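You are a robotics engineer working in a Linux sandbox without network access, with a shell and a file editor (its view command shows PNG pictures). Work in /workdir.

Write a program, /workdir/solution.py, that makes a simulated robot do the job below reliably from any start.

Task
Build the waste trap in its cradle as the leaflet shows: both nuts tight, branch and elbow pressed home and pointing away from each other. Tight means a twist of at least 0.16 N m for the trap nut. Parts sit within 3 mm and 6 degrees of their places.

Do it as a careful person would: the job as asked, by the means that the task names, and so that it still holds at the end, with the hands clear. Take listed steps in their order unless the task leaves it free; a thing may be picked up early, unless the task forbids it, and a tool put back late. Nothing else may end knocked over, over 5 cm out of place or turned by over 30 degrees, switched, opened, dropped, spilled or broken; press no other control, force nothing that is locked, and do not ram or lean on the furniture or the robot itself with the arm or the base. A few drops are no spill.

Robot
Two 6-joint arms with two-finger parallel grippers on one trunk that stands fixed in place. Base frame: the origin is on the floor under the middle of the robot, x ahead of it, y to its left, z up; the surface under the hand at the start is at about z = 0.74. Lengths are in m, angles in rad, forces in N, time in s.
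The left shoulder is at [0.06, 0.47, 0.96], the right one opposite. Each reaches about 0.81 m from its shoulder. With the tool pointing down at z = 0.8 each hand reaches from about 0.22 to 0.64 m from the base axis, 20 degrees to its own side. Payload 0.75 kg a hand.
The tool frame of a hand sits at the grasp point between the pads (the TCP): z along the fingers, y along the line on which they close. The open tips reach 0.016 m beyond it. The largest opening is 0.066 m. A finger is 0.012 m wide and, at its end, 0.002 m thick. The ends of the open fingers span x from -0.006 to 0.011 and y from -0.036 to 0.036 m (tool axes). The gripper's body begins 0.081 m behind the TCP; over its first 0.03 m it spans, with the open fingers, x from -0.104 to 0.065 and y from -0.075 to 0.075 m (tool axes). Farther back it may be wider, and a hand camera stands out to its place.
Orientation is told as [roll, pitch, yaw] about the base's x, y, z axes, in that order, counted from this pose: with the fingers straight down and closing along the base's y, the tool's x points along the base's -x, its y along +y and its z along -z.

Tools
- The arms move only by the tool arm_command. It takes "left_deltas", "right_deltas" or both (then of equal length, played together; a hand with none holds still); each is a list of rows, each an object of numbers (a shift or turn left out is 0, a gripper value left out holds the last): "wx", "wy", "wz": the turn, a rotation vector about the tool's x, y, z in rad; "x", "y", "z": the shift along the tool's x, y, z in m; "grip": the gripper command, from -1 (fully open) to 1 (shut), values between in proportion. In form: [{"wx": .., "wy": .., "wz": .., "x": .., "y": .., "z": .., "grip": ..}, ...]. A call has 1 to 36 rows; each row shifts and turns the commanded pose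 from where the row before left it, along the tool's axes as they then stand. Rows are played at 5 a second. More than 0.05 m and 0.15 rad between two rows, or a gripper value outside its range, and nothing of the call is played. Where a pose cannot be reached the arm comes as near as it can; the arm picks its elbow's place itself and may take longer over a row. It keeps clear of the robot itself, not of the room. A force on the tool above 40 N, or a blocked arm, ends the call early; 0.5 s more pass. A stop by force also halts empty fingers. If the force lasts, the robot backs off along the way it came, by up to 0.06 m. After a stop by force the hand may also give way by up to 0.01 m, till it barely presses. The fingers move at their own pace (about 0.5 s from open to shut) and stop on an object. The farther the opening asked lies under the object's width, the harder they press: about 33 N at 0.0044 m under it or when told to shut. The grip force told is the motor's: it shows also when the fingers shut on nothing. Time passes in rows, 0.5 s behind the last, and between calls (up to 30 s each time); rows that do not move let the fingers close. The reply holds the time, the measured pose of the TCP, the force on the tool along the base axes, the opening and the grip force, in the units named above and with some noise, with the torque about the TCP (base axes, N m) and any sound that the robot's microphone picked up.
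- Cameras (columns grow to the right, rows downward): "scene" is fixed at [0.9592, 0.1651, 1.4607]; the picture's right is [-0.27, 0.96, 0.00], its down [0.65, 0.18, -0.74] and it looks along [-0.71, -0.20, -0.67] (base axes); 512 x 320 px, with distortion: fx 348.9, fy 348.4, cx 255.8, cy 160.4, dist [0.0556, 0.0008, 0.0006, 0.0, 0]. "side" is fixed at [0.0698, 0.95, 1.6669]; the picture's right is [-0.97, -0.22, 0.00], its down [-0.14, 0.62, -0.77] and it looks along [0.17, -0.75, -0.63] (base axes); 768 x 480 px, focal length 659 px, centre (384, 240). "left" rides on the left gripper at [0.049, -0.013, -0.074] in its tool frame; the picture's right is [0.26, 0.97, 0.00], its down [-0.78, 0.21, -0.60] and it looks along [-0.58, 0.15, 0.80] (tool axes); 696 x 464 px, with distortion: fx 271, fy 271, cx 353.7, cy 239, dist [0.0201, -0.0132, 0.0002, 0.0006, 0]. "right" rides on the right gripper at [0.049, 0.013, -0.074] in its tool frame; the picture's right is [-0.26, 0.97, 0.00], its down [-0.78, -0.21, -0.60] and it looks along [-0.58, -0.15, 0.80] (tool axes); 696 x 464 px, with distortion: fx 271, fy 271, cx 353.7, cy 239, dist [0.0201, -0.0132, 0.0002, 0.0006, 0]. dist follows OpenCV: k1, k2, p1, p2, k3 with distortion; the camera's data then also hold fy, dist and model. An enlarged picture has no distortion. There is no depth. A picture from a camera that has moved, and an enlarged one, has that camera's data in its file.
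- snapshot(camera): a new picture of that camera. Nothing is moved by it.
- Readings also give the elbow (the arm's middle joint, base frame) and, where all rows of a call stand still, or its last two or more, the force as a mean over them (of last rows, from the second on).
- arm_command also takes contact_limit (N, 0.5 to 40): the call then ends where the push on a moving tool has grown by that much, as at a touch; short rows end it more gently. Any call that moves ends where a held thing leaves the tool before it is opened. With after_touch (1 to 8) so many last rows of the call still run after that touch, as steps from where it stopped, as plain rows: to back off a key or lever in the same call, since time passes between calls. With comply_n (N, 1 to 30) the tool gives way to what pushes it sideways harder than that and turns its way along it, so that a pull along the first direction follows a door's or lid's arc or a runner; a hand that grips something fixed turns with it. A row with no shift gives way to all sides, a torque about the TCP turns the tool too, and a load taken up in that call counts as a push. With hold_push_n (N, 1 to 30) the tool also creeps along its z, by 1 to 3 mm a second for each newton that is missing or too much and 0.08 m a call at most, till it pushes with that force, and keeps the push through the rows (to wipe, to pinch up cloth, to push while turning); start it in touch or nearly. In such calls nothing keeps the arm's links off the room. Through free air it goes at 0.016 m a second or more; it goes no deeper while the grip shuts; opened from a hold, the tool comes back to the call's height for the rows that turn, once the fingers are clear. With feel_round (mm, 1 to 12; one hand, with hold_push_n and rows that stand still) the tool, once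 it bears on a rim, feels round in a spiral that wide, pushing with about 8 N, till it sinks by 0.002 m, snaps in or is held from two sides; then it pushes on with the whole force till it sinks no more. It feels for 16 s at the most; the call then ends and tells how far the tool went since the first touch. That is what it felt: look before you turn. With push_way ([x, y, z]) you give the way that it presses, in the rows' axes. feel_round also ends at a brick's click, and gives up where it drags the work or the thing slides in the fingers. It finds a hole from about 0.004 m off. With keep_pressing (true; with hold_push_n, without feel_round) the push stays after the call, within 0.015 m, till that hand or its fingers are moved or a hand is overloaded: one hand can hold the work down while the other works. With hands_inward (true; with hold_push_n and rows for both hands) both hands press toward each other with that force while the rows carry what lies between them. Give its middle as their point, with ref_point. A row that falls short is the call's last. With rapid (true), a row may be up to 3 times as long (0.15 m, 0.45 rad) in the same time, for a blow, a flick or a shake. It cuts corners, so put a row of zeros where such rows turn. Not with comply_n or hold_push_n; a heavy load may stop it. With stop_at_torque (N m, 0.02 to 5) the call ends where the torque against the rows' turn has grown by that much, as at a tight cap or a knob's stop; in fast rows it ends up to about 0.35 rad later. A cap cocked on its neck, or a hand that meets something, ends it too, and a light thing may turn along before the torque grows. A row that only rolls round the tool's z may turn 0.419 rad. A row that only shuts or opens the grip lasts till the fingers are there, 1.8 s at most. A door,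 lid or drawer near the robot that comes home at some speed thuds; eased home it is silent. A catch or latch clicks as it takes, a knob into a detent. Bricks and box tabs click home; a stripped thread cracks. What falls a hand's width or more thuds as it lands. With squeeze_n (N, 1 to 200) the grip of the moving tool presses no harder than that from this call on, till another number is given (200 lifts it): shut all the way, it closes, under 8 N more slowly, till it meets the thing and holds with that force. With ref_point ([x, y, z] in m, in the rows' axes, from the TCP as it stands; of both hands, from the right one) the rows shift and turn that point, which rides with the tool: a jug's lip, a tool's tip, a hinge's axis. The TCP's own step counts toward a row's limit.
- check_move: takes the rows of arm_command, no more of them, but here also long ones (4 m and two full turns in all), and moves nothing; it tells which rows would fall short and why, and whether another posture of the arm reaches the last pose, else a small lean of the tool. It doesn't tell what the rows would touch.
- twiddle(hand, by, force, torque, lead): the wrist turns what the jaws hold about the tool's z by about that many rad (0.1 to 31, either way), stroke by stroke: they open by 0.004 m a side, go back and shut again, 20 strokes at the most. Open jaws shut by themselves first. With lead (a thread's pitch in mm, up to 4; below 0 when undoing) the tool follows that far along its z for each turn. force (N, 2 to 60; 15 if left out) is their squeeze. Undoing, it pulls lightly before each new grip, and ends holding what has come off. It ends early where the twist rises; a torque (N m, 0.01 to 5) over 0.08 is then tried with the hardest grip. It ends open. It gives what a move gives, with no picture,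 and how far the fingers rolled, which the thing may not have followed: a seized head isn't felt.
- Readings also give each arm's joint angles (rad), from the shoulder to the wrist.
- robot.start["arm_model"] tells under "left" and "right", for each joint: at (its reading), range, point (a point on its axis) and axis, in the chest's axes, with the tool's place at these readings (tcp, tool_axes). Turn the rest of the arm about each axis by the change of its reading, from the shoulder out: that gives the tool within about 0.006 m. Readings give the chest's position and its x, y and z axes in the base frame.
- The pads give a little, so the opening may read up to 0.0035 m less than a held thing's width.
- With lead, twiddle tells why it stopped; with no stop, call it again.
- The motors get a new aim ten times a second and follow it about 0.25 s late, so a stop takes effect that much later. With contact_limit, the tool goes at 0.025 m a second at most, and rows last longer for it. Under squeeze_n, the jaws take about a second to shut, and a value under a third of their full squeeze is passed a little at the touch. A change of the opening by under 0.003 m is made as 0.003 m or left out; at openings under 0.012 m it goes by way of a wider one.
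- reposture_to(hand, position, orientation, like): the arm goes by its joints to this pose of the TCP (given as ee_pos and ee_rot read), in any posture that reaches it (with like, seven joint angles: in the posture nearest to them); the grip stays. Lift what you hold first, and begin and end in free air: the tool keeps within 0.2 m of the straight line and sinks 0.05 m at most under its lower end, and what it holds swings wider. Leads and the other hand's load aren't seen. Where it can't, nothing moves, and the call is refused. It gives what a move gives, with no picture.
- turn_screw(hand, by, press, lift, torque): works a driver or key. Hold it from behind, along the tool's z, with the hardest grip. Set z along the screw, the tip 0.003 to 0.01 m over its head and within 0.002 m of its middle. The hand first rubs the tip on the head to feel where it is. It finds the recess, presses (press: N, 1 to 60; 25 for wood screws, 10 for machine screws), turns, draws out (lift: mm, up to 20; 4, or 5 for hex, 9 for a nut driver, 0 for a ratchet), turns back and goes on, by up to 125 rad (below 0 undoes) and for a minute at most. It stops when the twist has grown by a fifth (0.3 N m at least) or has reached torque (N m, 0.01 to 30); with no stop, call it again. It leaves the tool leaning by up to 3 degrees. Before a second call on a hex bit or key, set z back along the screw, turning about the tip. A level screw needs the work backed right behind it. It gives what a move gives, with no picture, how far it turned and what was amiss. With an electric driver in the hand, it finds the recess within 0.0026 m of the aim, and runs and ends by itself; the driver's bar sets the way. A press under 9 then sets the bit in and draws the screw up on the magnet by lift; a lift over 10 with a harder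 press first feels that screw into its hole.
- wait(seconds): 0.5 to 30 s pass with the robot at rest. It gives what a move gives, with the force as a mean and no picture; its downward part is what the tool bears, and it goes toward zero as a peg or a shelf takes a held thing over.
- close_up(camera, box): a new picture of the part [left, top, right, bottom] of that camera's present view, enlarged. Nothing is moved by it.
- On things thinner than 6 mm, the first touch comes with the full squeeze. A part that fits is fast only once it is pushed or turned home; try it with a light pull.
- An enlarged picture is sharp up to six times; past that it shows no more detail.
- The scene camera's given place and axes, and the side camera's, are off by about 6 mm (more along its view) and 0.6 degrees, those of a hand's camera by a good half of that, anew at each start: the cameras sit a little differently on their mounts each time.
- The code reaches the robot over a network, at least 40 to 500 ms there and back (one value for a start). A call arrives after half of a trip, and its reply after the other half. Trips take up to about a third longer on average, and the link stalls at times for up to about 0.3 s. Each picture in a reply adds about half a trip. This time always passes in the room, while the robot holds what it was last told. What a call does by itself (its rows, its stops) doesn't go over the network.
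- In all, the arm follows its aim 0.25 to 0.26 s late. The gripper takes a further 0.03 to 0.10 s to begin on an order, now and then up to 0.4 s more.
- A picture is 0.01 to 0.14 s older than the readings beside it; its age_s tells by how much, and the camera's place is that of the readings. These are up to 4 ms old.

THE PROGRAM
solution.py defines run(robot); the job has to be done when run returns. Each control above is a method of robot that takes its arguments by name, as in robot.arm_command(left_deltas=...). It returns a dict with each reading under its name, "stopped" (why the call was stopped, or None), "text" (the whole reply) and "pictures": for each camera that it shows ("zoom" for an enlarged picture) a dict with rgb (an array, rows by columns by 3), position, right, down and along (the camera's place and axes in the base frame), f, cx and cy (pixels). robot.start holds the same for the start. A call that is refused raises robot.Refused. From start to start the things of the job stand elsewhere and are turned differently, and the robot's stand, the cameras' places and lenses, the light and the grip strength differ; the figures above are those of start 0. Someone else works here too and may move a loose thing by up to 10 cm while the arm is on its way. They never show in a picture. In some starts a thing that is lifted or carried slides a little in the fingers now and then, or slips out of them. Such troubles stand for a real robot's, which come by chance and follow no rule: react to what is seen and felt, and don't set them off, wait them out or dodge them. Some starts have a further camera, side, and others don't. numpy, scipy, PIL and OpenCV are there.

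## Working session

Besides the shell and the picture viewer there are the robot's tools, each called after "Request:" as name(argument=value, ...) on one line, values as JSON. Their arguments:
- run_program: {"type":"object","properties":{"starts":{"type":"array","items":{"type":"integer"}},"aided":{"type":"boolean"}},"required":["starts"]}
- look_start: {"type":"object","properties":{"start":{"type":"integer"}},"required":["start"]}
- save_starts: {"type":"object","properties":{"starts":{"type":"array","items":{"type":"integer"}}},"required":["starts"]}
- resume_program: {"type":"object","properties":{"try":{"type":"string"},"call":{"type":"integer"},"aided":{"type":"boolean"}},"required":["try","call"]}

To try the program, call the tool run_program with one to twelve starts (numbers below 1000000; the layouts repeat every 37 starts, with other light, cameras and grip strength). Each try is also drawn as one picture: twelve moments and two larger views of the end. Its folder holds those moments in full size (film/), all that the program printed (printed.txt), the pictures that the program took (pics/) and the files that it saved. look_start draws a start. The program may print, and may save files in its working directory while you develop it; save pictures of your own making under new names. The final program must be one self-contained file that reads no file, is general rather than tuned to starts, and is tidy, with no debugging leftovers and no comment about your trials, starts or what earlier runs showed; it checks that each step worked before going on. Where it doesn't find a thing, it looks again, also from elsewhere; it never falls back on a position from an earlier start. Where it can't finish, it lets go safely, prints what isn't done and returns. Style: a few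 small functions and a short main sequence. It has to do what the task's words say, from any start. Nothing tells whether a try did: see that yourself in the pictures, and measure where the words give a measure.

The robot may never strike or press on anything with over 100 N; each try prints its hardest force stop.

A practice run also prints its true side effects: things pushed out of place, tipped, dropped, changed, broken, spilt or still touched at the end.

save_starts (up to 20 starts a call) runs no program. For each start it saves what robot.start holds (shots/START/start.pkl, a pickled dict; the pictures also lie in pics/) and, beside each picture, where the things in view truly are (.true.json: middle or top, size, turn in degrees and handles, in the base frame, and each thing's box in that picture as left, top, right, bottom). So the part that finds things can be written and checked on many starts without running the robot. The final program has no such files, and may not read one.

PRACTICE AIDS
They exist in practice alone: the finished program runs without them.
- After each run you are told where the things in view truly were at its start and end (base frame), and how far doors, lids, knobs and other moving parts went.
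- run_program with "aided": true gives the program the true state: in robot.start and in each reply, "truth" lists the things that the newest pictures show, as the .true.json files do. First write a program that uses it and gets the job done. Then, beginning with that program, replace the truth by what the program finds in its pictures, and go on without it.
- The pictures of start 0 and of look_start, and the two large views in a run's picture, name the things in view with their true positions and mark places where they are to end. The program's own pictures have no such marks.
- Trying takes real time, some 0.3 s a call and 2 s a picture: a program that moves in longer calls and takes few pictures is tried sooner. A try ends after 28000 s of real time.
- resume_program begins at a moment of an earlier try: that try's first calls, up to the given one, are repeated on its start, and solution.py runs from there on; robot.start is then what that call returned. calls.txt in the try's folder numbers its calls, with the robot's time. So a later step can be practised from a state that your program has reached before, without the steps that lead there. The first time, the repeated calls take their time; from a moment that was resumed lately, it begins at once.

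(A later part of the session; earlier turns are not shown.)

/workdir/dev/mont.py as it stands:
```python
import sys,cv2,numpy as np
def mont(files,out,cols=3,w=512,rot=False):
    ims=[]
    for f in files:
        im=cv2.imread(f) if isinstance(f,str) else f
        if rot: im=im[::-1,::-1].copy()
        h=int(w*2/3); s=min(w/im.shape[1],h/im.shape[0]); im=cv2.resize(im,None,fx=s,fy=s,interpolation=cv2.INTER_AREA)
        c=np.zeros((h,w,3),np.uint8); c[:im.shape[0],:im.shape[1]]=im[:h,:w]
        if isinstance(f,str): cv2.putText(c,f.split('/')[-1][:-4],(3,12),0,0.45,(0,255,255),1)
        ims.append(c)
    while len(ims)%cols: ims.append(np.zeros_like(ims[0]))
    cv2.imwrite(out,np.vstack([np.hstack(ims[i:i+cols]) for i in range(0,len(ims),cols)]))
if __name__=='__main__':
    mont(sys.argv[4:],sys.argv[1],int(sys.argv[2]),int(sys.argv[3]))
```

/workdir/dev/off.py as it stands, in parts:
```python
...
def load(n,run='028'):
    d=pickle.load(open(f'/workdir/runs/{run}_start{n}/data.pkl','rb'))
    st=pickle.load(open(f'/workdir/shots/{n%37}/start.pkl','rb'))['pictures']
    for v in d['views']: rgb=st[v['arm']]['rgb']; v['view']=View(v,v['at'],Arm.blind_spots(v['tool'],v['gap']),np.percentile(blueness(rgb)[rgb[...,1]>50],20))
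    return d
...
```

```bash
cd /workdir && cat src/80_handling* src/90_main*; cat dev/rec.py dev/vw.py dev/build.sh
```

```text
# ---------------------------------------------------------------- picking and placing

def approach(bench, thing, grasp):
    """Brings an open hand close to a part, in line with a grasp. Tells whether the part is still as it was."""
    planned = thing.at @ grasp.at
    grasp.arm.grip(opening(grasp.width))
    bench.travel(grasp.arm, grasp.arm.joints(planned @ BACK, grasp.wrist))
    if relook(bench, grasp.arm, thing) is False:
        raise Trouble("it is no longer where it was")
    change = inv(planned) @ thing.at @ grasp.at
    return norm(change[:3, 3]) < .012 and norm(rotvec(change)) < 9 * DEG


def close_in(bench, thing, grasp):
    """Sets the open fingers about a part."""
    for back in (.022, .004 if grasp.width < .01 else 0):
        if not grasp.arm.glide(grasp.arm.line(thing.at @ grasp.at @ shift(-back * Z), .006)):
            raise Trouble("the hand met something")
        if back > .01 and relook(bench, grasp.arm, thing, .012) is False:
            raise Trouble("it is no longer where it was")
    align(bench, thing, grasp)


def align(bench, thing, grasp):
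    """Nudges the fingers till they are seen at their place about a part."""
    arm, within = grasp.arm, np.array([2.5, 2, .7] if grasp.width < .005 else [2, 2.5, 2.5]) * MM
    for _ in range(8):
        relook(bench, arm, thing, .012)
        miss = apply(inv(arm.tool) @ thing.at @ grasp.at, TIP) - TIP
        log('  miss', miss * 1e3)
        if (np.abs(miss) < within).all():
            return
        arm.nudge(thing.at @ grasp.at, apply(arm.tool, TIP))


def clasp(grasp, squeeze=200):
    grasp.arm.grip(0, squeeze_n=squeeze); st(grasp.arm, 'shut')
    if not max(grasp.width - .009, .001) < grasp.arm.gap < grasp.width + .004:
        raise Trouble("the fingers did not close on it")


def carried(arm):
    """The load where it is now."""
    if arm.gap < .001:
        arm.load = None
        raise Trouble("it has slipped out of the fingers")
    return Thing(arm.load.shape, arm.tool @ arm.load.at)


def sight(bench, arm, seat=None):
    """Corrects the load's pose in the hand from a picture. Tells where that shows the seat's mouth."""
    load = carried(arm)
    others, mouth = bench.around(load), apply(seat.base.at, seat.mouth) if seat else load.middle
    view = arm.look(np.vstack([load.skin, mouth + WASHER.skin - .02 * Z]), .015)
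    results = [view.fit(load, others)]
    for angle in np.array([0, -12, 12, -25, 25]) * DEG if results[0][1] < .65 else ():
        pivot = arm.tool @ about(PAD, turn(Y, angle)) @ inv(arm.tool)
        results.append(view.track(Thing(load.shape, pivot @ load.at), others, .012))
    load, score = best_of(results, 1)[0]
    log('  load %.2f' % score, 'gap', arm.gap, (inv(arm.tool) @ load.at - arm.load.at)[:3, 3] * 1e3, load.at[:2, 2] / DEG)
    if score > .4:
        arm.load.at = inv(arm.tool) @ load.at
    if seat:
        others = [load, *bench.around(seat.base)]
        base, score = (view.fit(seat.base, others, freedom=(.002, .008)) if seat.base is bench.bend else
                       view.track(seat.base, others, .008))
        log('  base %.2f' % score, (apply(base.at, seat.mouth) - mouth) * 1e3, base.at[:2, 2] / DEG)
        mouth = apply(base.at, seat.mouth) if score > .3 else mouth
    draw(view, [load] + ([base] if seat else []), 'sight', bench)
    return mouth


def pick(bench, thing, seat):
    """Lifts a loose part in a grasp that suits a seat. Returns the arm."""
    for _ in range(4):
        grasp = plan(bench, thing, seat)
        if not grasp:
            raise Trouble("no hand can take it to its seat")
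        if approach(bench, thing, grasp):
            break
    arm = grasp.arm
    close_in(bench, thing, grasp)
    clasp(grasp)
    bench.loose.remove(thing)
    arm.load = Thing(thing.shape, inv(arm.tool) @ thing.at)
    arm.glide(arm.line(shift(.03 * Z) @ arm.tool))
    sight(bench, arm)
    return arm


def carry(bench, arm, seats):
    """Brings the load over the first of the seats that it can get to, and returns that seat."""
    for seat in seats:
        cost, tools, wrists = placing(bench, arm, inv(arm.load.at)[None], arm.gap, seat)
        if np.isfinite(cost[0]):
            log('carry', cost, wrists, 'lean %.0f' % (angle_between(tools[0, :3, 2], -Z) / DEG), 'yaw %.0f' % (yaw_of(tools[0] @ arm.load.at) / DEG))
            bench.travel(arm, arm.joints(shift(.022 * Z) @ tools[0], wrists[0]))
            return seat
    raise Trouble("it can't be brought to its seat as it is held")


def lower(bench, arm, seat):
    """Guides the load onto its base by sight, and down along it."""
    pushes, soft = 0, arm.load.shape is WASHER
    for _ in range(24):
        mouth, load = sight(bench, arm, seat), carried(arm)
        lip = (load.at @ inv(seat.rest))[:3, 3]
        aside, height = norm((lip - mouth)[:2]), lip[2] - mouth[2]
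        over = shift(mouth - lip) @ about(lip, swing(load.at[:3, 2], Z)) @ arm.tool
        log('lower', (lip - mouth) * 1e3, ((arm.aim - arm.q) * 1e3).round())
        if height < (-.0025 + .0006 * pushes if soft else -.003) and aside < .003:
            break
        if height > .009 or aside > .005 or pushes > 2:
            arm.glide(arm.line(shift((.005 if height > .009 else .012) * Z) @ over, .004), free=height > .002)
            pushes = 0
        elif aside > .001:
            arm.nudge(shift(.002 * Z) @ over, lip)
        else:
            arm.nudge(shift(-.004 * Z) @ over, lip)
            pushes += 1
    else:
        raise Trouble("it does not find its seat")
    if not soft:
        arm.glide(arm.line(shift(-seat.depth * Z) @ over, .004), free=False); st(arm, 'down')


def let_go(arm):
    """Opens the fingers and draws them clear."""
    pinch, arm.load = arm.gap < .01, None
    arm.grip(arm.gap + .009 if pinch else opening(arm.gap + .002))
    arm.glide(arm.line(shift(.03 * Z) @ arm.tool if pinch else arm.tool @ BACK, .006), free=False)


def put_down(bench, arm, seats):
    """Sets the load on the board, as a loose part."""
    seat = carry(bench, arm, seats)
    sight(bench, arm)
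    load = carried(arm)
    level = about(load.middle, swing(load.at[:3, :3] @ seat.rest[2, :3], Z))
    arm.glide(arm.line(shift((BOARD - apply(level, load.skin)[:, 2].min()) * Z) @ level @ arm.tool, .004), free=False)
    bench.loose.append(carried(arm))
    let_go(arm)


def free_hands(bench):
    """Leaves the hands empty and clear of the work."""
    for arm in bench.arms:
        try:
            if arm.load:
                arm.glide(arm.line(shift(.03 * Z) @ arm.tool, .006), free=False)
                put_down(bench, arm, spare_seats(bench, carried(arm)))
        except Trouble:
            pass
        if not is_parked(arm):
            let_go(arm)
            bench.steer(arm, parking(arm))


def on_seat(bench, shape, seat, turned):
    """Looks for a part on its base. Returns it, if it is there, and how far it is short of its place."""
    mouth = apply(seat.base.at, seat.mouth)
    arm = bench.nearest_arm(mouth)
    arm.grip(OPEN)
    bench.travel(arm, bench.viewpoint(arm, mouth - .3 * seat.depth * Z, .19, 20))
    poses = [pose(turned[:3, :3], mouth - depth * Z) @ shift(seat.rest[:3, 3])
             for depth in np.arange(seat.depth + .002, -.003, -.005)]
    view, others = arm.look(apply(np.array(poses)[[0, -1]], shape.skin).reshape(-1, 3), .02), bench.around(seat.base)
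    seen, score = best_of([view.fit(Thing(shape, at), [seat.base, *others], (4, 2.5, 1.6, 1, .6, .4), (.004, .3))
                           for at in poses], 1)[0]
    offset = (seen.at @ inv(seat.rest))[:3, 3] - mouth
    log('SEAT', NAMES[shape], '%.2f' % score, (offset + seat.depth * Z) * 1e3, seen.at[:2, 2] / DEG); draw(view, [seen], 'seat', bench)
    if not is_real(view, seen, score):
        return None, np.inf
    return seen, offset[2] + seat.depth if norm(offset[:2]) < .007 and offset[2] < -.002 else np.inf


def install(bench, shape, seat):
    """Finds a part and sets it on its base. Returns it, and how far it is short of its place."""
    for _ in range(8):
        turned = None
        try:
            thing = locate(bench, shape, apply(seat.base.at, seat.mouth), lambda part: bool(plan(bench, part, seat)))
            if not plan(bench, thing, seat):
                relay(bench, thing)
                continue
            arm = pick(bench, thing, seat)
            carry(bench, arm, [seat])
            turned = carried(arm).at
            lower(bench, arm, seat)
            turned = carried(arm).at
            let_go(arm)
        except Trouble as trouble:
            log('TROUBLE', NAMES[shape], trouble); print('trouble', NAMES[shape], trouble)
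            free_hands(bench)
        if turned is not None:
            thing, short = on_seat(bench, shape, seat, swing(turned[:3, 2], Z) @ turned)
            if thing and short < seat.depth:
                bench.built.append(thing)
                return thing, short
            if thing:
                bench.loose.append(thing)
    raise Trouble("it could not be set on its seat")


def relay(bench, thing):
    """Moves a part to where it is easier to take."""
    seats = spare_seats(bench, thing)
    for i, seat in enumerate(seats):
        if plan(bench, thing, seat):
            log('RELAY', i, seat.mouth); print('relay', NAMES[thing.shape])
            return put_down(bench, pick(bench, thing, seat), seats[i:])
    raise Trouble("no hand can take it")


def shove(bench, washer, seat):
    """Pushes a washer that hangs on its pipe down, with a fingertip on either side of the pipe."""
    pipe, top = seat.base, apply(inv(seat.base.at), washer.skin)[:, 2].max()
    poses = (AROUND[:, None] @ tips_at((top + .004) * Z, np.arange(0, 46, 7.5) * DEG)).reshape(-1, 4, 4)
    tools, down = pipe.at @ poses, shift((seat.mouth[2] - seat.depth + .005 - top) * pipe.at[:3, 2])
    costs = [trouble_of(bench, arm, np.array([down @ tools, tools, tools @ BACK]), .044, washer.middle, (pipe, washer),
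                        (1,))[0] + pitch(poses) - 5 * np.abs(tools[:, :3, 1] @ washer.at[:3, 2]) for arm in bench.arms]
    if not np.isfinite(costs).any():
        raise Trouble("no hand can push it down")
    side, i = np.unravel_index(np.argmin(costs), np.shape(costs))
    grasp = Grasp(bench.arms[side], poses[i], .028, 1)
    approach(bench, pipe, grasp)
    close_in(bench, pipe, grasp)
    grasp.arm.glide(grasp.arm.line(down @ grasp.arm.tool, .004), free=False); st(grasp.arm, 'shoved')
    let_go(grasp.arm)


# ---------------------------------------------------------------- screwing and pressing

def yaw_of(T):
    return np.arctan2(T[1, 0], T[0, 0])


def arc(arm, thing, angle, drop=0):
    """Joint angles that swing the tool about a part's upright axis."""
    parts = np.linspace(0, 1, int(abs(angle) / .12) + 2)[1:]
    return arm.joints(shift(-drop * parts[:, None] * Z) @ about(thing.at[:3, 3], turn(Z, angle * parts)) @ arm.tool)


def tighten(bench, nut):
    """Screws a nut down, stroke by stroke, till two strokes in a row end at a firm twist."""
    grasp, angle = swing_plan(bench, nut, -240 * DEG)
    arm, stops = grasp.arm, 0
    approach(bench, nut, grasp)
    close_in(bench, nut, grasp)
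    for _ in range(int(10 * np.pi / -angle) + 2):
        clasp(grasp, 15)
        path = np.vstack([arm.q, arc(arm, nut, angle, -.003 * angle / (2 * np.pi))])
        stops = 0 if arm.glide(path[1:], free=False, stop_at_torque=.22) else stops + 1
        done = norm(path - arm.q, axis=1).argmin()
        st(arm, 'stroke %d/%d h %.1f' % (done, len(path), (nut.at[2, 3] - RIM) * 1e3))
        arm.grip(OPEN)
        arm.glide(path[done::-1])
        align(bench, nut, grasp)
        if stops > 1 and done < 7 and nut.at[2, 3] < RIM - .007:
            return let_go(arm)
    raise Trouble("it does not get tight")


def twist(bench, thing, yaw):
    """Turns a part on its pipe to a yaw. Ends holding it from above; returns that grasp."""
    for _ in range(6):
        grasp, angle = swing_plan(bench, thing, wrap(yaw - yaw_of(thing.at)) + 1e-6)
        approach(bench, thing, grasp)
        close_in(bench, thing, grasp)
        clasp(grasp)
        for _ in range(4):
            before = grasp.arm.tool
            grasp.arm.glide(arc(grasp.arm, thing, angle), free=False)
            thing.at = grasp.arm.tool @ inv(before) @ thing.at
            relook(bench, grasp.arm, thing, .012)
            angle = wrap(yaw - yaw_of(thing.at)); st(grasp.arm, 'twisted %.1f' % (angle / DEG))
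            if abs(angle) < 1.5 * DEG:
                return grasp
            if abs(angle) > 12 * DEG:
                break
        let_go(grasp.arm)
    raise Trouble("it can't be turned to its place")

# ---------------------------------------------------------------- the job

def fit_washer(bench, seat):
    washer, short = install(bench, WASHER, seat)
    for _ in range(3):
        if short < .007:
            return
        print('shove'); shove(bench, washer, seat)
        bench.built.remove(washer)
        washer, short = on_seat(bench, WASHER, seat, np.eye(4))
        if not np.isfinite(short):
            break
        bench.built.append(washer)
    raise Trouble("it does not go down")


def build(bench):
    find_bend(bench)
    side = calibrate(bench); save_state(bench, 'calibrated')
    pipes = [install(bench, shape, Seat(bench.bend, np.array([0, .045 * way, 0]), .03))[0]
             for shape, way in ((LONG_PIPE, side), (SHORT_PIPE, -side))]; save_state(bench, 'pipes')
    tops = list(zip(pipes, (.105, .072)))
    for pipe, length in tops:
        fit_washer(bench, Seat(pipe, length * Z, length - .03)); save_state(bench, 'washer')
    for pipe, length in tops:
        nut, _ = install(bench, NUT, Seat(pipe, length * Z, length - .0475, shift(-.0195 * Z))); save_state(bench, 'nut')
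        tighten(bench, nut); save_state(bench, 'tight')


def run(robot):
    bench = Bench(robot)
    build(bench)
    free_hands(bench)

import pickle, time
np.set_printoptions(precision=2,suppress=True,linewidth=200)
LOG=open('log.txt','w')
def log(*a): print(*a,file=LOG,flush=True)
NP=[0]
ROBOT=[None]; VIEWS=open('views.pkl','wb')
def draw(view,things,tag='',bench=None):
    im=view.rgb[...,::-1].copy(); n=ROBOT[0]._n-1
    for th in things:
        P,_=view.visible(th,[o for o in things if o is not th]+([o for o in bench.around(th) if norm(o.middle-th.middle)>.015 or o.shape is not th.shape] if bench else []))
        for u in view.project(apply(th.at,P)): cv2.circle(im,tuple(np.rint(u*16).astype(int)),10,(0,255,0),-1,cv2.LINE_AA,4)
    cv2.imwrite(f'v{n:03d}_{tag}.jpg',im); log('   #',n,tag)
    pickle.dump(dict(n=n,tag=tag,at=view.at,f=view.f,centre=view.centre,tint=view.tint,free=np.packbits(view.free),things=[(NAMES[t.shape],t.at) for t in things],known=[(NAMES[t.shape],t.at) for t in bench.things()] if bench else []),VIEWS); VIEWS.flush()
def save_state(b,tag=''):
    n=b.arms[0].robot._n-1; log('== state',n,tag)
    pickle.dump(dict(arms=[{k:(v.__dict__ if k=='kin' else v) for k,v in a.__dict__.items() if k not in('robot','load')} for a in b.arms],bend=b.bend.at,loose=[(NAMES[t.shape],t.at) for t in b.loose],built=[(NAMES[t.shape],t.at) for t in b.built]),open('state%d.pkl'%n,'wb'))
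def load_state(robot,path):
    d=pickle.load(open(path,'rb')); b=Bench.__new__(Bench); b.arms=[]; S={v:k for k,v in NAMES.items()}
    for x in d['arms']:
        a=Arm.__new__(Arm); a.__dict__.update(x); a.kin=Kinematics.__new__(Kinematics); a.kin.__dict__.update(x['kin']); a.robot=robot; a.load=a.nudged=None; b.arms.append(a)
    b.bend=Thing(BEND,d['bend']); b.loose=[Thing(S[n],T) for n,T in d['loose']]; b.built=[Thing(S[n],T) for n,T in d['built']]; return b
NAMES={LONG_PIPE:'long',SHORT_PIPE:'short',WASHER:'washer',NUT:'nut',BRANCH:'branch',ELBOW:'elbow',BEND:'bend'}
def st(arm,tag=''):
    r=arm.reply; n=arm.name
    log(tag,'t',r['t'],'tcp',arm.tool[:3,3]*1e3,'lead',((arm.aim-arm.q)*1e3).round(),'F',r[n+'_contact_force'],'M',r[n+'_moment'],'gap',r[n+'_finger_gap'],r[n+'_finger_force'],r['stopped'] or '',*[l for l in r['text'].split('\n') if 'sound' in l or 'heard' in l])
def guard(f):
    def run(robot):
        ROBOT[0]=robot
        try: f(robot)
        except Exception: import traceback; log(traceback.format_exc())
    return run
def say(r): log('   >>',[l for l in r['text'].split('\n') if not l.startswith(('left_', 'right_', 'chest', 't:'))])
# offline access to the views of a run: V=views('031_start10'); v,things,known=V(870)
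import sys,glob,os,pickle,json,re
sys.path.insert(0,'/workdir/dev')
exec(''.join(open(f).read() for f in sorted(glob.glob('/workdir/src/*.py'))))
np.set_printoptions(precision=2,suppress=True,linewidth=200)
NAMES={LONG_PIPE:'long',SHORT_PIPE:'short',WASHER:'washer',NUT:'nut',BRANCH:'branch',ELBOW:'elbow',BEND:'bend'}
SH={v:k for k,v in NAMES.items()}
def log(*a): print(*a)
def draw(*a,**k): pass
def views(run):
    d='/workdir/runs/'+run
    calls=[int(l.split()[0]) for l in open(d+'/calls.txt') if 'close_up' in l]
    pics=sorted(glob.glob(d+'/pics/*_zoom.png'),key=lambda f:int(os.path.basename(f).split('_')[0]))
    pic=dict(zip(calls[len(calls)-len(pics):],pics)); recs={}
    f=open(d+'/views.pkl','rb')
    while True:
        try: r=pickle.load(f)
        except EOFError: break
        recs[r['n']]=r
    def get(n):
        r=recs[n]; rgb=cv2.imread(pic[n])[...,::-1].copy()
        v=View(dict(rgb=rgb,f=r['f'],cx=r['centre'][0]+.5,cy=r['centre'][1]+.5),r['at'],(),r['tint'])
        v.free=np.unpackbits(r['free'])[:v.free.size].reshape(v.free.shape)
        return v,[Thing(SH[a],T) for a,T in r['things']],[Thing(SH[a],T) for a,T in r['known']]
    get.pic=pic; get.recs=recs
    return get
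def paint(view,things,others=(),col=(0,255,0)):
    im=view.rgb[...,::-1].copy()
    for th in things:
        P,_=view.visible(th,[o for o in [*things,*others] if o is not th])
        for u in view.project(apply(th.at,P)): cv2.circle(im,tuple(np.rint(u*16).astype(int)),12,col,-1,cv2.LINE_AA,4)
    return im
from mont import mont
if __name__=='__main__':   # vw.py RUN cols width n... : montage of raw pictures
    V=views(sys.argv[1]); mont([V.pic[int(n)] for n in sys.argv[4:]],'/tmp/m.png',int(sys.argv[2]),int(sys.argv[3]))
#!/bin/bash
cd /workdir; cat src/*.py "$@" > solution.py
```

```bash
cd /workdir && cat dev/x14.py; cat dev/x15.py; ls; ls tries 2>/dev/null | tail -20; cat dev/lg.sh
```

```text
def say(r): log('   >>',[l for l in r['text'].split('\n') if not l.startswith(('left_', 'right_', 'chest', 't:'))])
def press_test(bench,thing,pipe,L,grasp):
    arm=grasp.arm
    for F in (5,10,15,20,25,30):
        way=(arm.tool[:3,:3].T@-Z).tolist()
        r=arm.robot.arm_command(**{arm.name+'_deltas':[{}]*15},hold_push_n=F,push_way=way); arm.note(r); st(arm,'F%d'%F); say(r)
        relook(bench,arm,thing,.012); log('   PRESS',F,(thing.at[:3,3]-apply(pipe.at,L*Z))*1e3,thing.at[:2,2]/DEG,yaw_of(thing.at)/DEG)
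    arm.jump(arm.q,0); let_go(arm); relook(bench,arm,thing,.012); log('   FREE',(thing.at[:3,3]-apply(pipe.at,L*Z))*1e3,thing.at[:2,2]/DEG,yaw_of(thing.at)/DEG)
def tops(bench):
    for pipe,L,sh,y in zip(bench.built[:2],(.105,.072),(BRANCH,ELBOW),(90*DEG,-90*DEG)):
        y+=yaw_of(bench.bend.at)
        th,short=install(bench,sh,Seat(pipe,L*Z,.02,turn(Z,y))); save_state(bench,'placed')
        g=twist(bench,th,y); save_state(bench,'twisted')
        press_test(bench,th,pipe,L,g); save_state(bench,'pressed')
@guard
def run(robot):
    if robot.start['t']>1:
        bench=load_state(robot,'/workdir/runs/030_start0/state622.pkl'); bench.bend.at=pickle.load(open('/workdir/runs/030_start0/state33.pkl','rb'))['bend']
    else:
        bench=Bench(robot); build(bench)
    tops(bench); free_hands(bench)
@guard
def run(robot):
    bench=load_state(robot,'/workdir/runs/031_start23/state158.pkl'); arm=bench.arms[1]
    arm.note(robot.start); arm.aim=arm.q+np.array([-1,-23,-5,1,1,1])*1e-3; pipe=bench.built[0]
    def shot(tag):
        st(arm,tag); say(arm.reply); v=arm.look(pipe.skin,.03); draw(v,[],tag)
    shot('before')
    arm.grip(arm.gap+.009); shot('opened')
    arm.glide(arm.line(shift(.03*Z)@arm.tool,.006),free=False); shot('lifted')
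    arm.grip(OPEN); shot('wide')
    mouth=apply(pipe.at,.105*Z); a=bench.nearest_arm(mouth); log(a.name)
    q=bench.viewpoint(a,mouth-.3*.075*Z,.19,20); log(arm.q,q,a.kin.tool(q+a.bias)[:3,3],arm.tool[:3,3],pipe.at[:3,3])
    bench.travel(a,q); shot('viewpoint')
dev
pics
runs
shots
solution.py
src
start0
#!/bin/bash
# lg.sh RUN FROM TO : compact log between picture call numbers
awk -v a=$2 -v b=$3 '/^   # /{n=$2; if(n>=a&&n<=b) printf " #%s\n", n; next} n>=a-1 && n<b {printf "%s | ", $0}' runs/$1/log.txt | sed 's/lead \[[^]]*\]//g; s/np.float64//g' | tr -s ' ' | cut -c1-${4:-260}
```

```bash
cd /workdir && ls runs | tr '\n' ' '; dev/lg.sh 031_start10 831 930 330; tail -30 runs/031_start10/log.txt | cut -c1-250 | head -12; cat dev/off.py dev/offplan.py | head -80
```

```text
003_start0 004_start0 005_start0 006_start0 007_start0 008_start0 009_start0 010_start0 011_start0 012_start0 012_start1 012_start4 013_start0 013_start1 013_start4 014_start0 015_start0 016_start0 017_start0 018_start0 019_start0 020_start0 021_start0 022_start0 023_start0 024_start0 025_start0 026_start0 027_start0 028_start1 028_start10 028_start2 028_start3 028_start4 028_start5 028_start6 028_start7 028_start8 028_start9 029_start0 029_start1 029_start2 029_start3 030_start0 030_start1 030_start2 030_start4 031_start0 031_start10 031_start2 031_start23 031_start4 031_start7 032_start23 033_start23  #834
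plan branch left cost 1.0 pitch 30 lean 37 [ 0. 0. 57.] 1 | plan branch left cost 1.0 pitch 30 lean 37 [ 0. 0. 57.] 1 | relook branch True 0.65 [ -1.32 -6.78 -14.18] [371.73 414.17 771.55] | #837
plan branch left cost 1.1 pitch 37 lean 30 [ 0. 0. 12.] 1 | relook branch True 0.64 [11.9 8.53 20.85] [383.62 422.7 792.4 ] | #842
plan branch left cost 0.8 pitch 37 lean 30 [ 0. 0. 12.] 1 | relook branch True 0.62 [ 1.49 0.36 -1.2 ] [385.11 423.06 791.2 ] | #845
relook branch True 0.66 [-0.5 -0.17 -0.14] [384.62 422.89 791.07] | #847
relook branch True 0.65 [-0.71 0.26 -0.85] [383.91 423.15 790.21] | #849
 miss [-0.53 0.63 0.4 ] | shut t 1099.4 tcp [385.39 431.12 771.64] F [0.9, -2.6, 7.1] M [0.04, 0.1, 0.16] gap 0.0468 33.1 | load 0.62 gap 0.0468 [-0.28 -0.13 -0.66] [ 6.21 -52.86] | #852
carry [0.05] [1] lean 39 yaw 90 | load 0.58 gap 0.0468 [-0.37 0.03 0.64] [-0.08 -0.69] | base 0.68 [ 0.71 -0.28 0.12] [-0.52 -0.29] | #856
lower [-0.35 2.26 16.2 ] [ -2. -10. 5. -10. -8. 6.] | load 0.58 gap 0.0468 [-0.09 -0.02 -0.64] [1.08 0.22] | base 0.78 [ 0.7 -0.2 0. ] [-0.34 -0.68] | #858
lower [-1.19 1.27 -1.99] [-2. -7. -6. -8. -1. 3.] | load 0.53 gap 0.0468 [ 0.07 -0.06 -0.07] [ 0.54 -0.15] | base 0.80 [ 1.01 -0.19 0.01] [-0.36 -0.79] | #860
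lower [-0.62 0.67 -1.32] [ -3. -25. -14. -4. 3. -4.] | load 0.53 gap 0.0468 [ 0.16 -0.12 -0.02] [ 0.67 -0.53] | base 0.81 [ 0.75 -0.17 0.01] [-0.43 -0.96] | #862
lower [-0.83 0.16 -0.51] [ -3. -23. -5. -6. -9. 7.] | load 0.58 gap 0.0468 [-0.32 0.35 0.1 ] [-0.78 -0.2 ] | base 0.79 [ 0.98 -1.56 -0.02] [-0.39 -0.97] | #864
lower [ 0.39 -0.53 -3.55] [ -1. -23. -5. -4. -3. 3.] | down t 1124.4 tcp [499.96 93.97 937.55] F [-0.6, -1.0, 5.7] M [0.21, 0.04, -0.01] gap 0.0468 33.7 | SEAT branch 0.53 [ 3.97 -2.29 -0.99] [-1.77 -0.38] | #870
== state 870 placed | swing branch left -8 of -8 pitch 15 3.7 [ 0. 0. 57.] | relook branch True 0.61 [-14.59 -17.69 1. ] [484.96 89.21 952.1 ] | #873
relook branch True 0.62 [-10.15 9.5 1.38] [474.81 98.72 953.48] | #876
relook branch True 0.58 [ 2.94 -8.14 -0.43] [477.75 90.57 953.05] | #878
 miss [ 2.47 -6.84 -4.29] | relook branch True 0.61 [ 3.6 -3.45 -0.1 ] [481.34 87.12 952.94] | #880
 miss [ 2.78 -4.56 -0.17] | relook branch True 0.61 [ 0.89 -0.21 -0.28] [482.24 86.91 952.66] | #882
 miss [-0.45 -4.23 0.08] | relook branch True 0.60 [ 0.06 -0.42 -0.15] [482.3 86.5 952.51] | #884
 miss [-0.68 -2.59 -1.65] | relook branch True 0.60 [-0.32 0.15 0.14] [481.97 86.64 952.65] | #886
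 miss [ 1.17 -1.2 3.13] | relook branch True 0.60 [0.48 0.03 0.48] [482.45 86.67 953.14] | #888
 miss [ 0.91 -0.43 2.21] | shut t 1166.6 tcp [495.9 98.13 983.15] F [-4.7, 5.9, 0.0] M [-0.25, -0.21, -0.1] gap 0.049 32.8 | relook branch True 0.57 [ 0.03 1.99 -1.55] [481.93 91.39 951.3 ] | #891
twisted -102.1 t 1167.9 tcp [497.01 98.87 982.76] F [21.2, -22.5, 5.6] M [0.21, 0.22, 0.11] gap 0.049 33.4 | swing branch left -102 of -102 pitch 15 3.7 [ 0. 0. 12.] | relook branch True 0.57 [ 1.48 -0.27 1.1 ] [483.41 91.13 952.39] | #898
relook branch True 0.60 [-1.11 -0.03 1.4 ] [482.3 91.1 953.79] | #900
relook branch True 0.67 [-0.01 -1.35 -0.18] [482.29 89.75 953.61] | #902
 miss [-2.7 -0.77 -3.77] | relook branch True 0.68 [-0.14 -0.08 -0.87] [482.15 89.66 952.74] | #904
 miss [-0.34 -1.86 -5.26] | relook branch True 0.63 [ 0.95 0.28 -0.36] [483.1 89.95 952.38] | #906
 miss [-0.41 -1.64 0.54] | shut t 1193.4 tcp [498.18 93.44 940.62] F [1.6, -0.3, 1.1] M [-0.11, 0.02, -0.01] gap 0.0468 33.1 | relook branch True 0.65 [-0.02 2.31 2.96] [498.36 110.45 953.56] | #909
twisted -1.4 t 1197.5 tcp [498.65 92.73 938.75] F [-20.1, 14.8, -0.6] M [-0.18, -0.38, 0.09] gap 0.0468 32.7 | == state 909 twisted | F5 t 1202.7 tcp [500.09 91.57 938.43] F [-5.5, 2.9, 7.2] M [-0.13, -0.21, 0.08] gap 0.0468 33.2 | >> ["left joints allow a turn about the tool's z of: [1.92, -4.014]"] | relook branch True 0.50 [-
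 PRESS 5 [ 0.32 -2. -19.39] [ 0. -0.] 100.42875894972583 | F10 t 1207.6 tcp [501.04 91.96 938.77] F [3.7, -4.2, 14.9] M [0.08, 0.12, 0.08] gap 0.0468 33.6 | >> ["left joints allow a turn about the tool's z of: [1.92, -4.014]"] | relook branch True 0.53 [ 4.17 -0.98 -0.2 ] [500.53 106.33 952.49] | #913
 PRESS 10 [ 2.95 -3.19 -19.58] [-0. -0.] 94.82054203201453 | F15 t 1212.4 tcp [501.37 91.39 938.57] F [7.0, -6.3, 20.7] M [0.33, 0.48, -0.03] gap 0.0468 32.9 | >> ["left joints allow a turn about the tool's z of: [1.92, -4.014]"] | relook branch True 0.61 [-0.16 -1.7 -1.25] [500.37 104.63 951.24] | #915
 PRESS 15 [ 1.8 -4.95 -20.84] [-0. 0.] 91.23825361197065 | F20 t 1217.3 tcp [501.66 91.75 936.5 ] F [5.5, -4.9, 25.6] M [0.28, 0.54, 0.01] gap 0.0468 33.4 heard: snap | >> ["left joints allow a turn about the tool's z of: [1.92, -4.014]", 'heard: snap'] | relook branch True 0.57 [-1.07 1.74 -0.34] [499.3 106.37 950.89] | #917
 PRESS 20 [ 2.19 -3.11 -21.18] [ 0. -0.] 96.51013181284199 | F25 t 1222.2 tcp [503.34 89.39 913.69] F [9.6, -9.1, 29.4] M [0.2, 0.44, -0.06] gap 0.042 28.6 | >> ["left joints allow a turn about the tool's z of: [1.92, -4.014]"] | relook branch True 0.46 [-3.88 -2.27 0.32] [495.42 104.09 951.22] | #919
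 PRESS 25 [ -3.73 -5.12 -21.04] [ 6.16 -0.06] 101.63224171802999 | F30 t 1227.0 tcp [503.79 88.81 911.71] F [2.2, -2.3, 35.9] M [0.25, 0.76, -0.1] gap 0.0418 28.2 | >> ["left joints allow a turn about the tool's z of: [1.92, -4.014]"] | PRESS 30 [ -3.73 -5.12 -21.04] [ 6.16 -0.06] 101.63224171802999 | relook branch True 0.63 [4.
 FREE [ 0.57 -0.86 -20.42] [-0. 0.] 89.75354869007414 | == state 925 pressed | plan elbow right cost 0.5 pitch 15 lean 39 [35. 0. 46.] 1 | relook elbow False 0.30 [-33.98 3.03 -14.6 ] [210.08 -58.52 787.35] | #929
 #930
plan elbow right cost 1.1 pitch 30 lean 40 [ 0.  0. 12.] -1
relook elbow True 0.53 [-0.11  0.7  -2.63] [ 207.4  -160.17  811.11]
   # 993 relook
plan elbow right cost 1.1 pitch 30 lean 40 [ 0.  0. 12.] -1
plan elbow right cost 1.1 pitch 30 lean 40 [ 0.  0. 12.] -1
relook elbow False 0.25 [3.57 0.76 2.3 ] [ 210.97 -159.41  813.41]
   # 997 relook
TROUBLE elbow it is no longer where it was
plan elbow right cost 1.1 pitch 30 lean 40 [ 0.  0. 12.] -1
relook elbow True 0.53 [ 0.85 -0.03  1.15] [ 208.25 -160.2   812.26]
   # 1003 relook
plan elbow right cost 1.1 pitch 30 lean 40 [ 0.  0. 12.] -1
import sys,glob,pickle,time
sys.path.insert(0,'/workdir/dev')
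for f in sorted(glob.glob('/workdir/src/*.py')): exec(compile(open(f).read(),f,'exec'))
from mont import mont
np.set_printoptions(precision=2,suppress=True,linewidth=200)
def log(*a): pass
def load(n,run='028'):
    d=pickle.load(open(f'/workdir/runs/{run}_start{n}/data.pkl','rb'))
    st=pickle.load(open(f'/workdir/shots/{n%37}/start.pkl','rb'))['pictures']
    for v in d['views']: rgb=st[v['arm']]['rgb']; v['view']=View(v,v['at'],Arm.blind_spots(v['tool'],v['gap']),np.percentile(blueness(rgb)[rgb[...,1]>50],20))
    return d
def drawn(view,things,text=''):
    im=view.rgb[...,::-1].copy()
    for th in things:
        P,_=view.visible(th,[o for o in things if o is not th])
        for u in view.project(apply(th.at,P)): cv2.circle(im,tuple(np.rint(u*16).astype(int)),14,(0,255,0),-1,cv2.LINE_AA,4)
    for c in cv2.findContours(view.free,cv2.RETR_LIST,cv2.CHAIN_APPROX_SIMPLE)[0]: cv2.polylines(im,[c],True,(255,0,0))
    cv2.putText(im,text,(5,30),0,1,(0,255,255),2)
    return im
import os,sys,json,glob,pickle,time
sys.path.insert(0,'/workdir/dev')
for f in sorted(glob.glob('/workdir/src/*.py')): exec(compile(open(f).read(),f,'exec'))
np.set_printoptions(precision=1,suppress=True,linewidth=200)
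OUT=[]
def log(*a): OUT.append(' '.join(map(str,a)))
NAMES={LONG_PIPE:'long',SHORT_PIPE:'short',WASHER:'washer',NUT:'nut',BRANCH:'branch',ELBOW:'elbow',BEND:'bend'}
SH={'long pipe':LONG_PIPE,'short pipe':SHORT_PIPE,'sealing washer':WASHER,'trap nut':NUT}
def things(n):
    out={}
    for f in glob.glob(f'/workdir/shots/{n}/pics/*.true.json'):
        for t in json.load(open(f))['things']: out[(t['name'],tuple(t['centre']))]=t
    return list(out.values())
class R: pass
def bench_of(n):
    r=R(); r.start=pickle.load(open(f'/workdir/shots/{n}/start.pkl','rb')); b=Bench(r); ts=things(n)
    B=[t for t in ts if t['name']=='trap bend'][0]; b.bend.at=shift([*B['centre'][:2],RIM])
    for t in ts:
        if t['name'] in SH:
            sh=SH[t['name']]; b.loose.append(Thing(sh,shift(np.subtract(t['centre'],sh.middle))))
        elif t['name'] in('appliance branch','outlet elbow'):
            sh=BRANCH if 'branch' in t['name'] else ELBOW
            ups=UPS[sh] if sh is BRANCH else UPS[sh][:2] if t['tilt']>110 else UPS[sh][2:]
            R_=turn(Z,rng.uniform(0,6.3))@swing(unit(ups[rng.integers(len(ups))]),Z); T=R_@shift(-sh.middle)
            z=(.74 if t['centre'][2]<.765 else BOARD)-apply(T,sh.skin)[:,2].min()
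            b.loose.append(Thing(sh,shift([*t['centre'][:2],z])@T))
    return b,ts
rng=np.random.default_rng(int(os.environ.get('SEED',0)))
UPS={BRANCH:[(-.29,.955,.03),(-.29,-.955,.03)],ELBOW:[(.685,.253,-.683),(.685,-.253,-.683),(.19,.96,-.19),(.19,-.96,-.19)]}
if __name__=='__main__':
  for n in map(int,sys.argv[1:]):
    t0=time.time(); b,ts=bench_of(n); line=[]
    def tr(sh,seat):
        c=sorted([t for t in b.loose if t.shape is sh],key=lambda t:norm(t.middle-apply(seat.base.at,seat.mouth))-bool(plan(b,t,seat)))
        yaw=np.eye(4)
        if c:
            th=c[0]; s=''
            for k in range(3):
                g=plan(b,th,seat)
                if g:
                    w=OUT[-1].split(); s+=f'{w[1][:2]}{w[2][0]} {w[4]}/{w[6]}/{w[8]}'; 
                    yaw=pose((placing(b,g.arm,g.at[None],g.width,seat,(th,))[1][0]@inv(g.at))[:3,:3]); break
                for sp in spare_seats(b,th):
                    g=plan(b,th,sp)
                    if g: w=OUT[-1].split(); th.at=placing(b,g.arm,g.at[None],g.width,sp,(th,))[1][0]@inv(g.at); s+=f'R{w[2][0]}{w[4]}>'; break
                else: s+=f'{NAMES[sh]} FAIL {th.middle*1e3}'; break
            line.append(s); b.loose.remove(th)
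        else: line.append('-')
        th=Thing(sh,shift(apply(seat.base.at,seat.mouth)-seat.depth*Z+seat.rest[:3,3])@yaw); b.built.append(th); return th
    def sw(th,angle):
        try: g,a=swing_plan(b,th,angle); w=OUT[-1].split(); line.append(f'[{w[2][0]} {w[3]}:{w[5]}/{w[7]}]'); return a
        except Trouble: line.append('swing FAIL'); return angle
    pipes=[tr(sh,Seat(b.bend,np.array([0,.045*w,0]),.03)) for sh,w in((LONG_PIPE,1),(SHORT_PIPE,-1))]
    for p,L in zip(pipes,(.105,.072)): tr(WASHER,Seat(p,L*Z,L-.03))
    for p,L in zip(pipes,(.105,.072)):
        nut=tr(NUT,Seat(p,L*Z,L-.0475,shift(-.0195*Z))); sw(nut,-240*DEG); nut.at=shift(-.009*Z)@nut.at
    for p,L,sh,y in zip(pipes,(.105,.072),(BRANCH,ELBOW),(90*DEG,-90*DEG)):
        th=tr(sh,Seat(p,L*Z,.012,turn(Z,y)))
        for k in range(4):
            a=wrap(y-yaw_of(th.at))+1e-6; d=sw(th,a); th.at=th.at@turn(Z,d)
            if abs(a-d)<.01: break
```

View /workdir/start0/pics/000_scene.png

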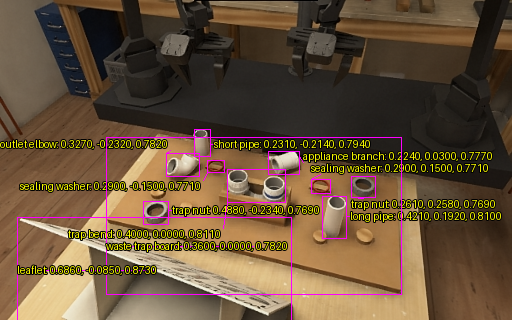

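```bash
cd /workdir && ls -t dev | head -50 | tr '\n' ' '; echo; python3 - <<'E'
import pickle
d=pickle.load(open('runs/028_start3/data.pkl','rb'))
print(d.keys())
for k,v in d.items():
    if k!='views': print(k, str(v)[:1500])
print(len(d['views']))
for v in d['views'][:40]: print({k:(x if k in('tag','arm','kind','name','f') else '') for k,x in v.items()})
E
```

```text
t_roll.py rec.py x15.py br3.py br2.py br1.py vw.py lg.sh x14.py offplan.py g.py off.py x13.py x12.py xlib.py x11.py x10.py x9.py x8.py x7.py x6.py x5.py x4.py x3.py an5.py an4.py plot.py x2.py x1.py an3.py an2.py x_grip.py build.sh pose2_elbow.pkl pose2_nut.pkl pose2_washer.pkl pose2_branch.pkl autofit.py vis0.py pose2_bend.pkl pose2_pipe.pkl pose_elbow.pkl pose_branch.pkl spig.py fitshape.py glob0.py shp0.py an1.py lib0.py mont.py 
dict_keys(['truth', 'views', 'bend'])
truth [{'name': 'long pipe', 'centre': [0.424, -0.118, 0.81], 'size': [0.04, 0.04, 0.105], 'yaw': -15.0, 'tilt': 0, 'foot_top_z': [0.758, 0.863]}, {'name': 'sealing washer', 'centre': [0.44, 0.1, 0.771], 'size': [0.048, 0.048, 0.007], 'yaw': -90.0, 'tilt': 0, 'foot_top_z': [0.768, 0.775]}, {'name': 'short pipe', 'centre': [0.436, -0.259, 0.794], 'size': [0.04, 0.04, 0.072], 'yaw': 91.0, 'tilt': 0, 'foot_top_z': [0.758, 0.83]}, {'name': 'sealing washer', 'centre': [0.44, -0.2, 0.771], 'size': [0.048, 0.048, 0.007], 'yaw': -90.0, 'tilt': 0, 'foot_top_z': [0.768, 0.775]}, {'name': 'trap nut', 'centre': [0.476, 0.193, 0.769], 'size': [0.056, 0.056, 0.023], 'yaw': -81.0, 'tilt': 0, 'foot_top_z': [0.758, 0.781]}, {'name': 'appliance branch', 'centre': [0.475, 0.307, 0.769], 'size': [0.085, 0.052, 0.064], 'yaw': 52.0, 'tilt': 68, 'foot_top_z': [0.721, 0.817]}, {'name': 'trap nut', 'centre': [0.627, -0.091, 0.769], 'size': [0.056, 0.056, 0.023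], 'yaw': -73.0, 'tilt': 0, 'foot_top_z': [0.758, 0.781]}, {'name': 'outlet elbow', 'centre': [0.624, -0.44, 0.762], 'size': [0.068, 0.048, 0.07], 'yaw': -6.0, 'tilt': 101, 'foot_top_z': [0.726, 0.798]}, {'name': 'trap bend', 'centre': [0.55, -0.05, 0.811], 'size': [0.144, 0.054, 0.104], 'yaw': -90.0, 'tilt': 0, 'foot_top_z': [0.758, 0.863]}, {'name': 'waste trap board', 'centre': [0.51, -0.05, 0.782], 'size': [0.7, 0.34, 0.085], 'yaw': -90.0, 'tilt': 0, 'foot_top_z': [0.74, 0.825]}]
bend [[ 0.99968445  0.02511975  0.          0.54989825]
 [-0.02511975  0.99968445  0.         -0.05514481]
 [ 0.          0.          1.          0.86191855]
 [ 0.          0.          0.          1.        ]]
12
{'kind': 'first', 'arm': 'left', 'rgb': '', 'at': '', 'f': 360.7, 'cx': '', 'cy': '', 'tool': '', 'gap': ''}
{'kind': 'first', 'arm': 'right', 'rgb': '', 'at': '', 'f': 360.7, 'cx': '', 'cy': '', 'tool': '', 'gap': ''}
{'kind': 'survey', 'arm': 'right', 'rgb': '', 'at': '', 'f': 360.7, 'cx': '', 'cy': '', 'tool': '', 'gap': ''}
{'kind': 'long pipe', 'arm': 'right', 'rgb': '', 'at': '', 'f': 794.5, 'cx': '', 'cy': '', 'tool': '', 'gap': ''}
{'kind': 'trap nut', 'arm': 'right', 'rgb': '', 'at': '', 'f': 1578.5, 'cx': '', 'cy': '', 'tool': '', 'gap': ''}
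{'kind': 'survey', 'arm': 'right', 'rgb': '', 'at': '', 'f': 360.7, 'cx': '', 'cy': '', 'tool': '', 'gap': ''}
{'kind': 'short pipe', 'arm': 'right', 'rgb': '', 'at': '', 'f': 820.1, 'cx': '', 'cy': '', 'tool': '', 'gap': ''}
{'kind': 'outlet elbow', 'arm': 'right', 'rgb': '', 'at': '', 'f': 1466.4, 'cx': '', 'cy': '', 'tool': '', 'gap': ''}
{'kind': 'survey', 'arm': 'left', 'rgb': '', 'at': '', 'f': 360.7, 'cx': '', 'cy': '', 'tool': '', 'gap': ''}
{'kind': 'survey', 'arm': 'left', 'rgb': '', 'at': '', 'f': 360.7, 'cx': '', 'cy': '', 'tool': '', 'gap': ''}
{'kind': 'trap nut', 'arm': 'left', 'rgb': '', 'at': '', 'f': 973.0, 'cx': '', 'cy': '', 'tool': '', 'gap': ''}
{'kind': 'appliance branch', 'arm': 'left', 'rgb': '', 'at': '', 'f': 877.1, 'cx': '', 'cy': '', 'tool': '', 'gap': ''}
```

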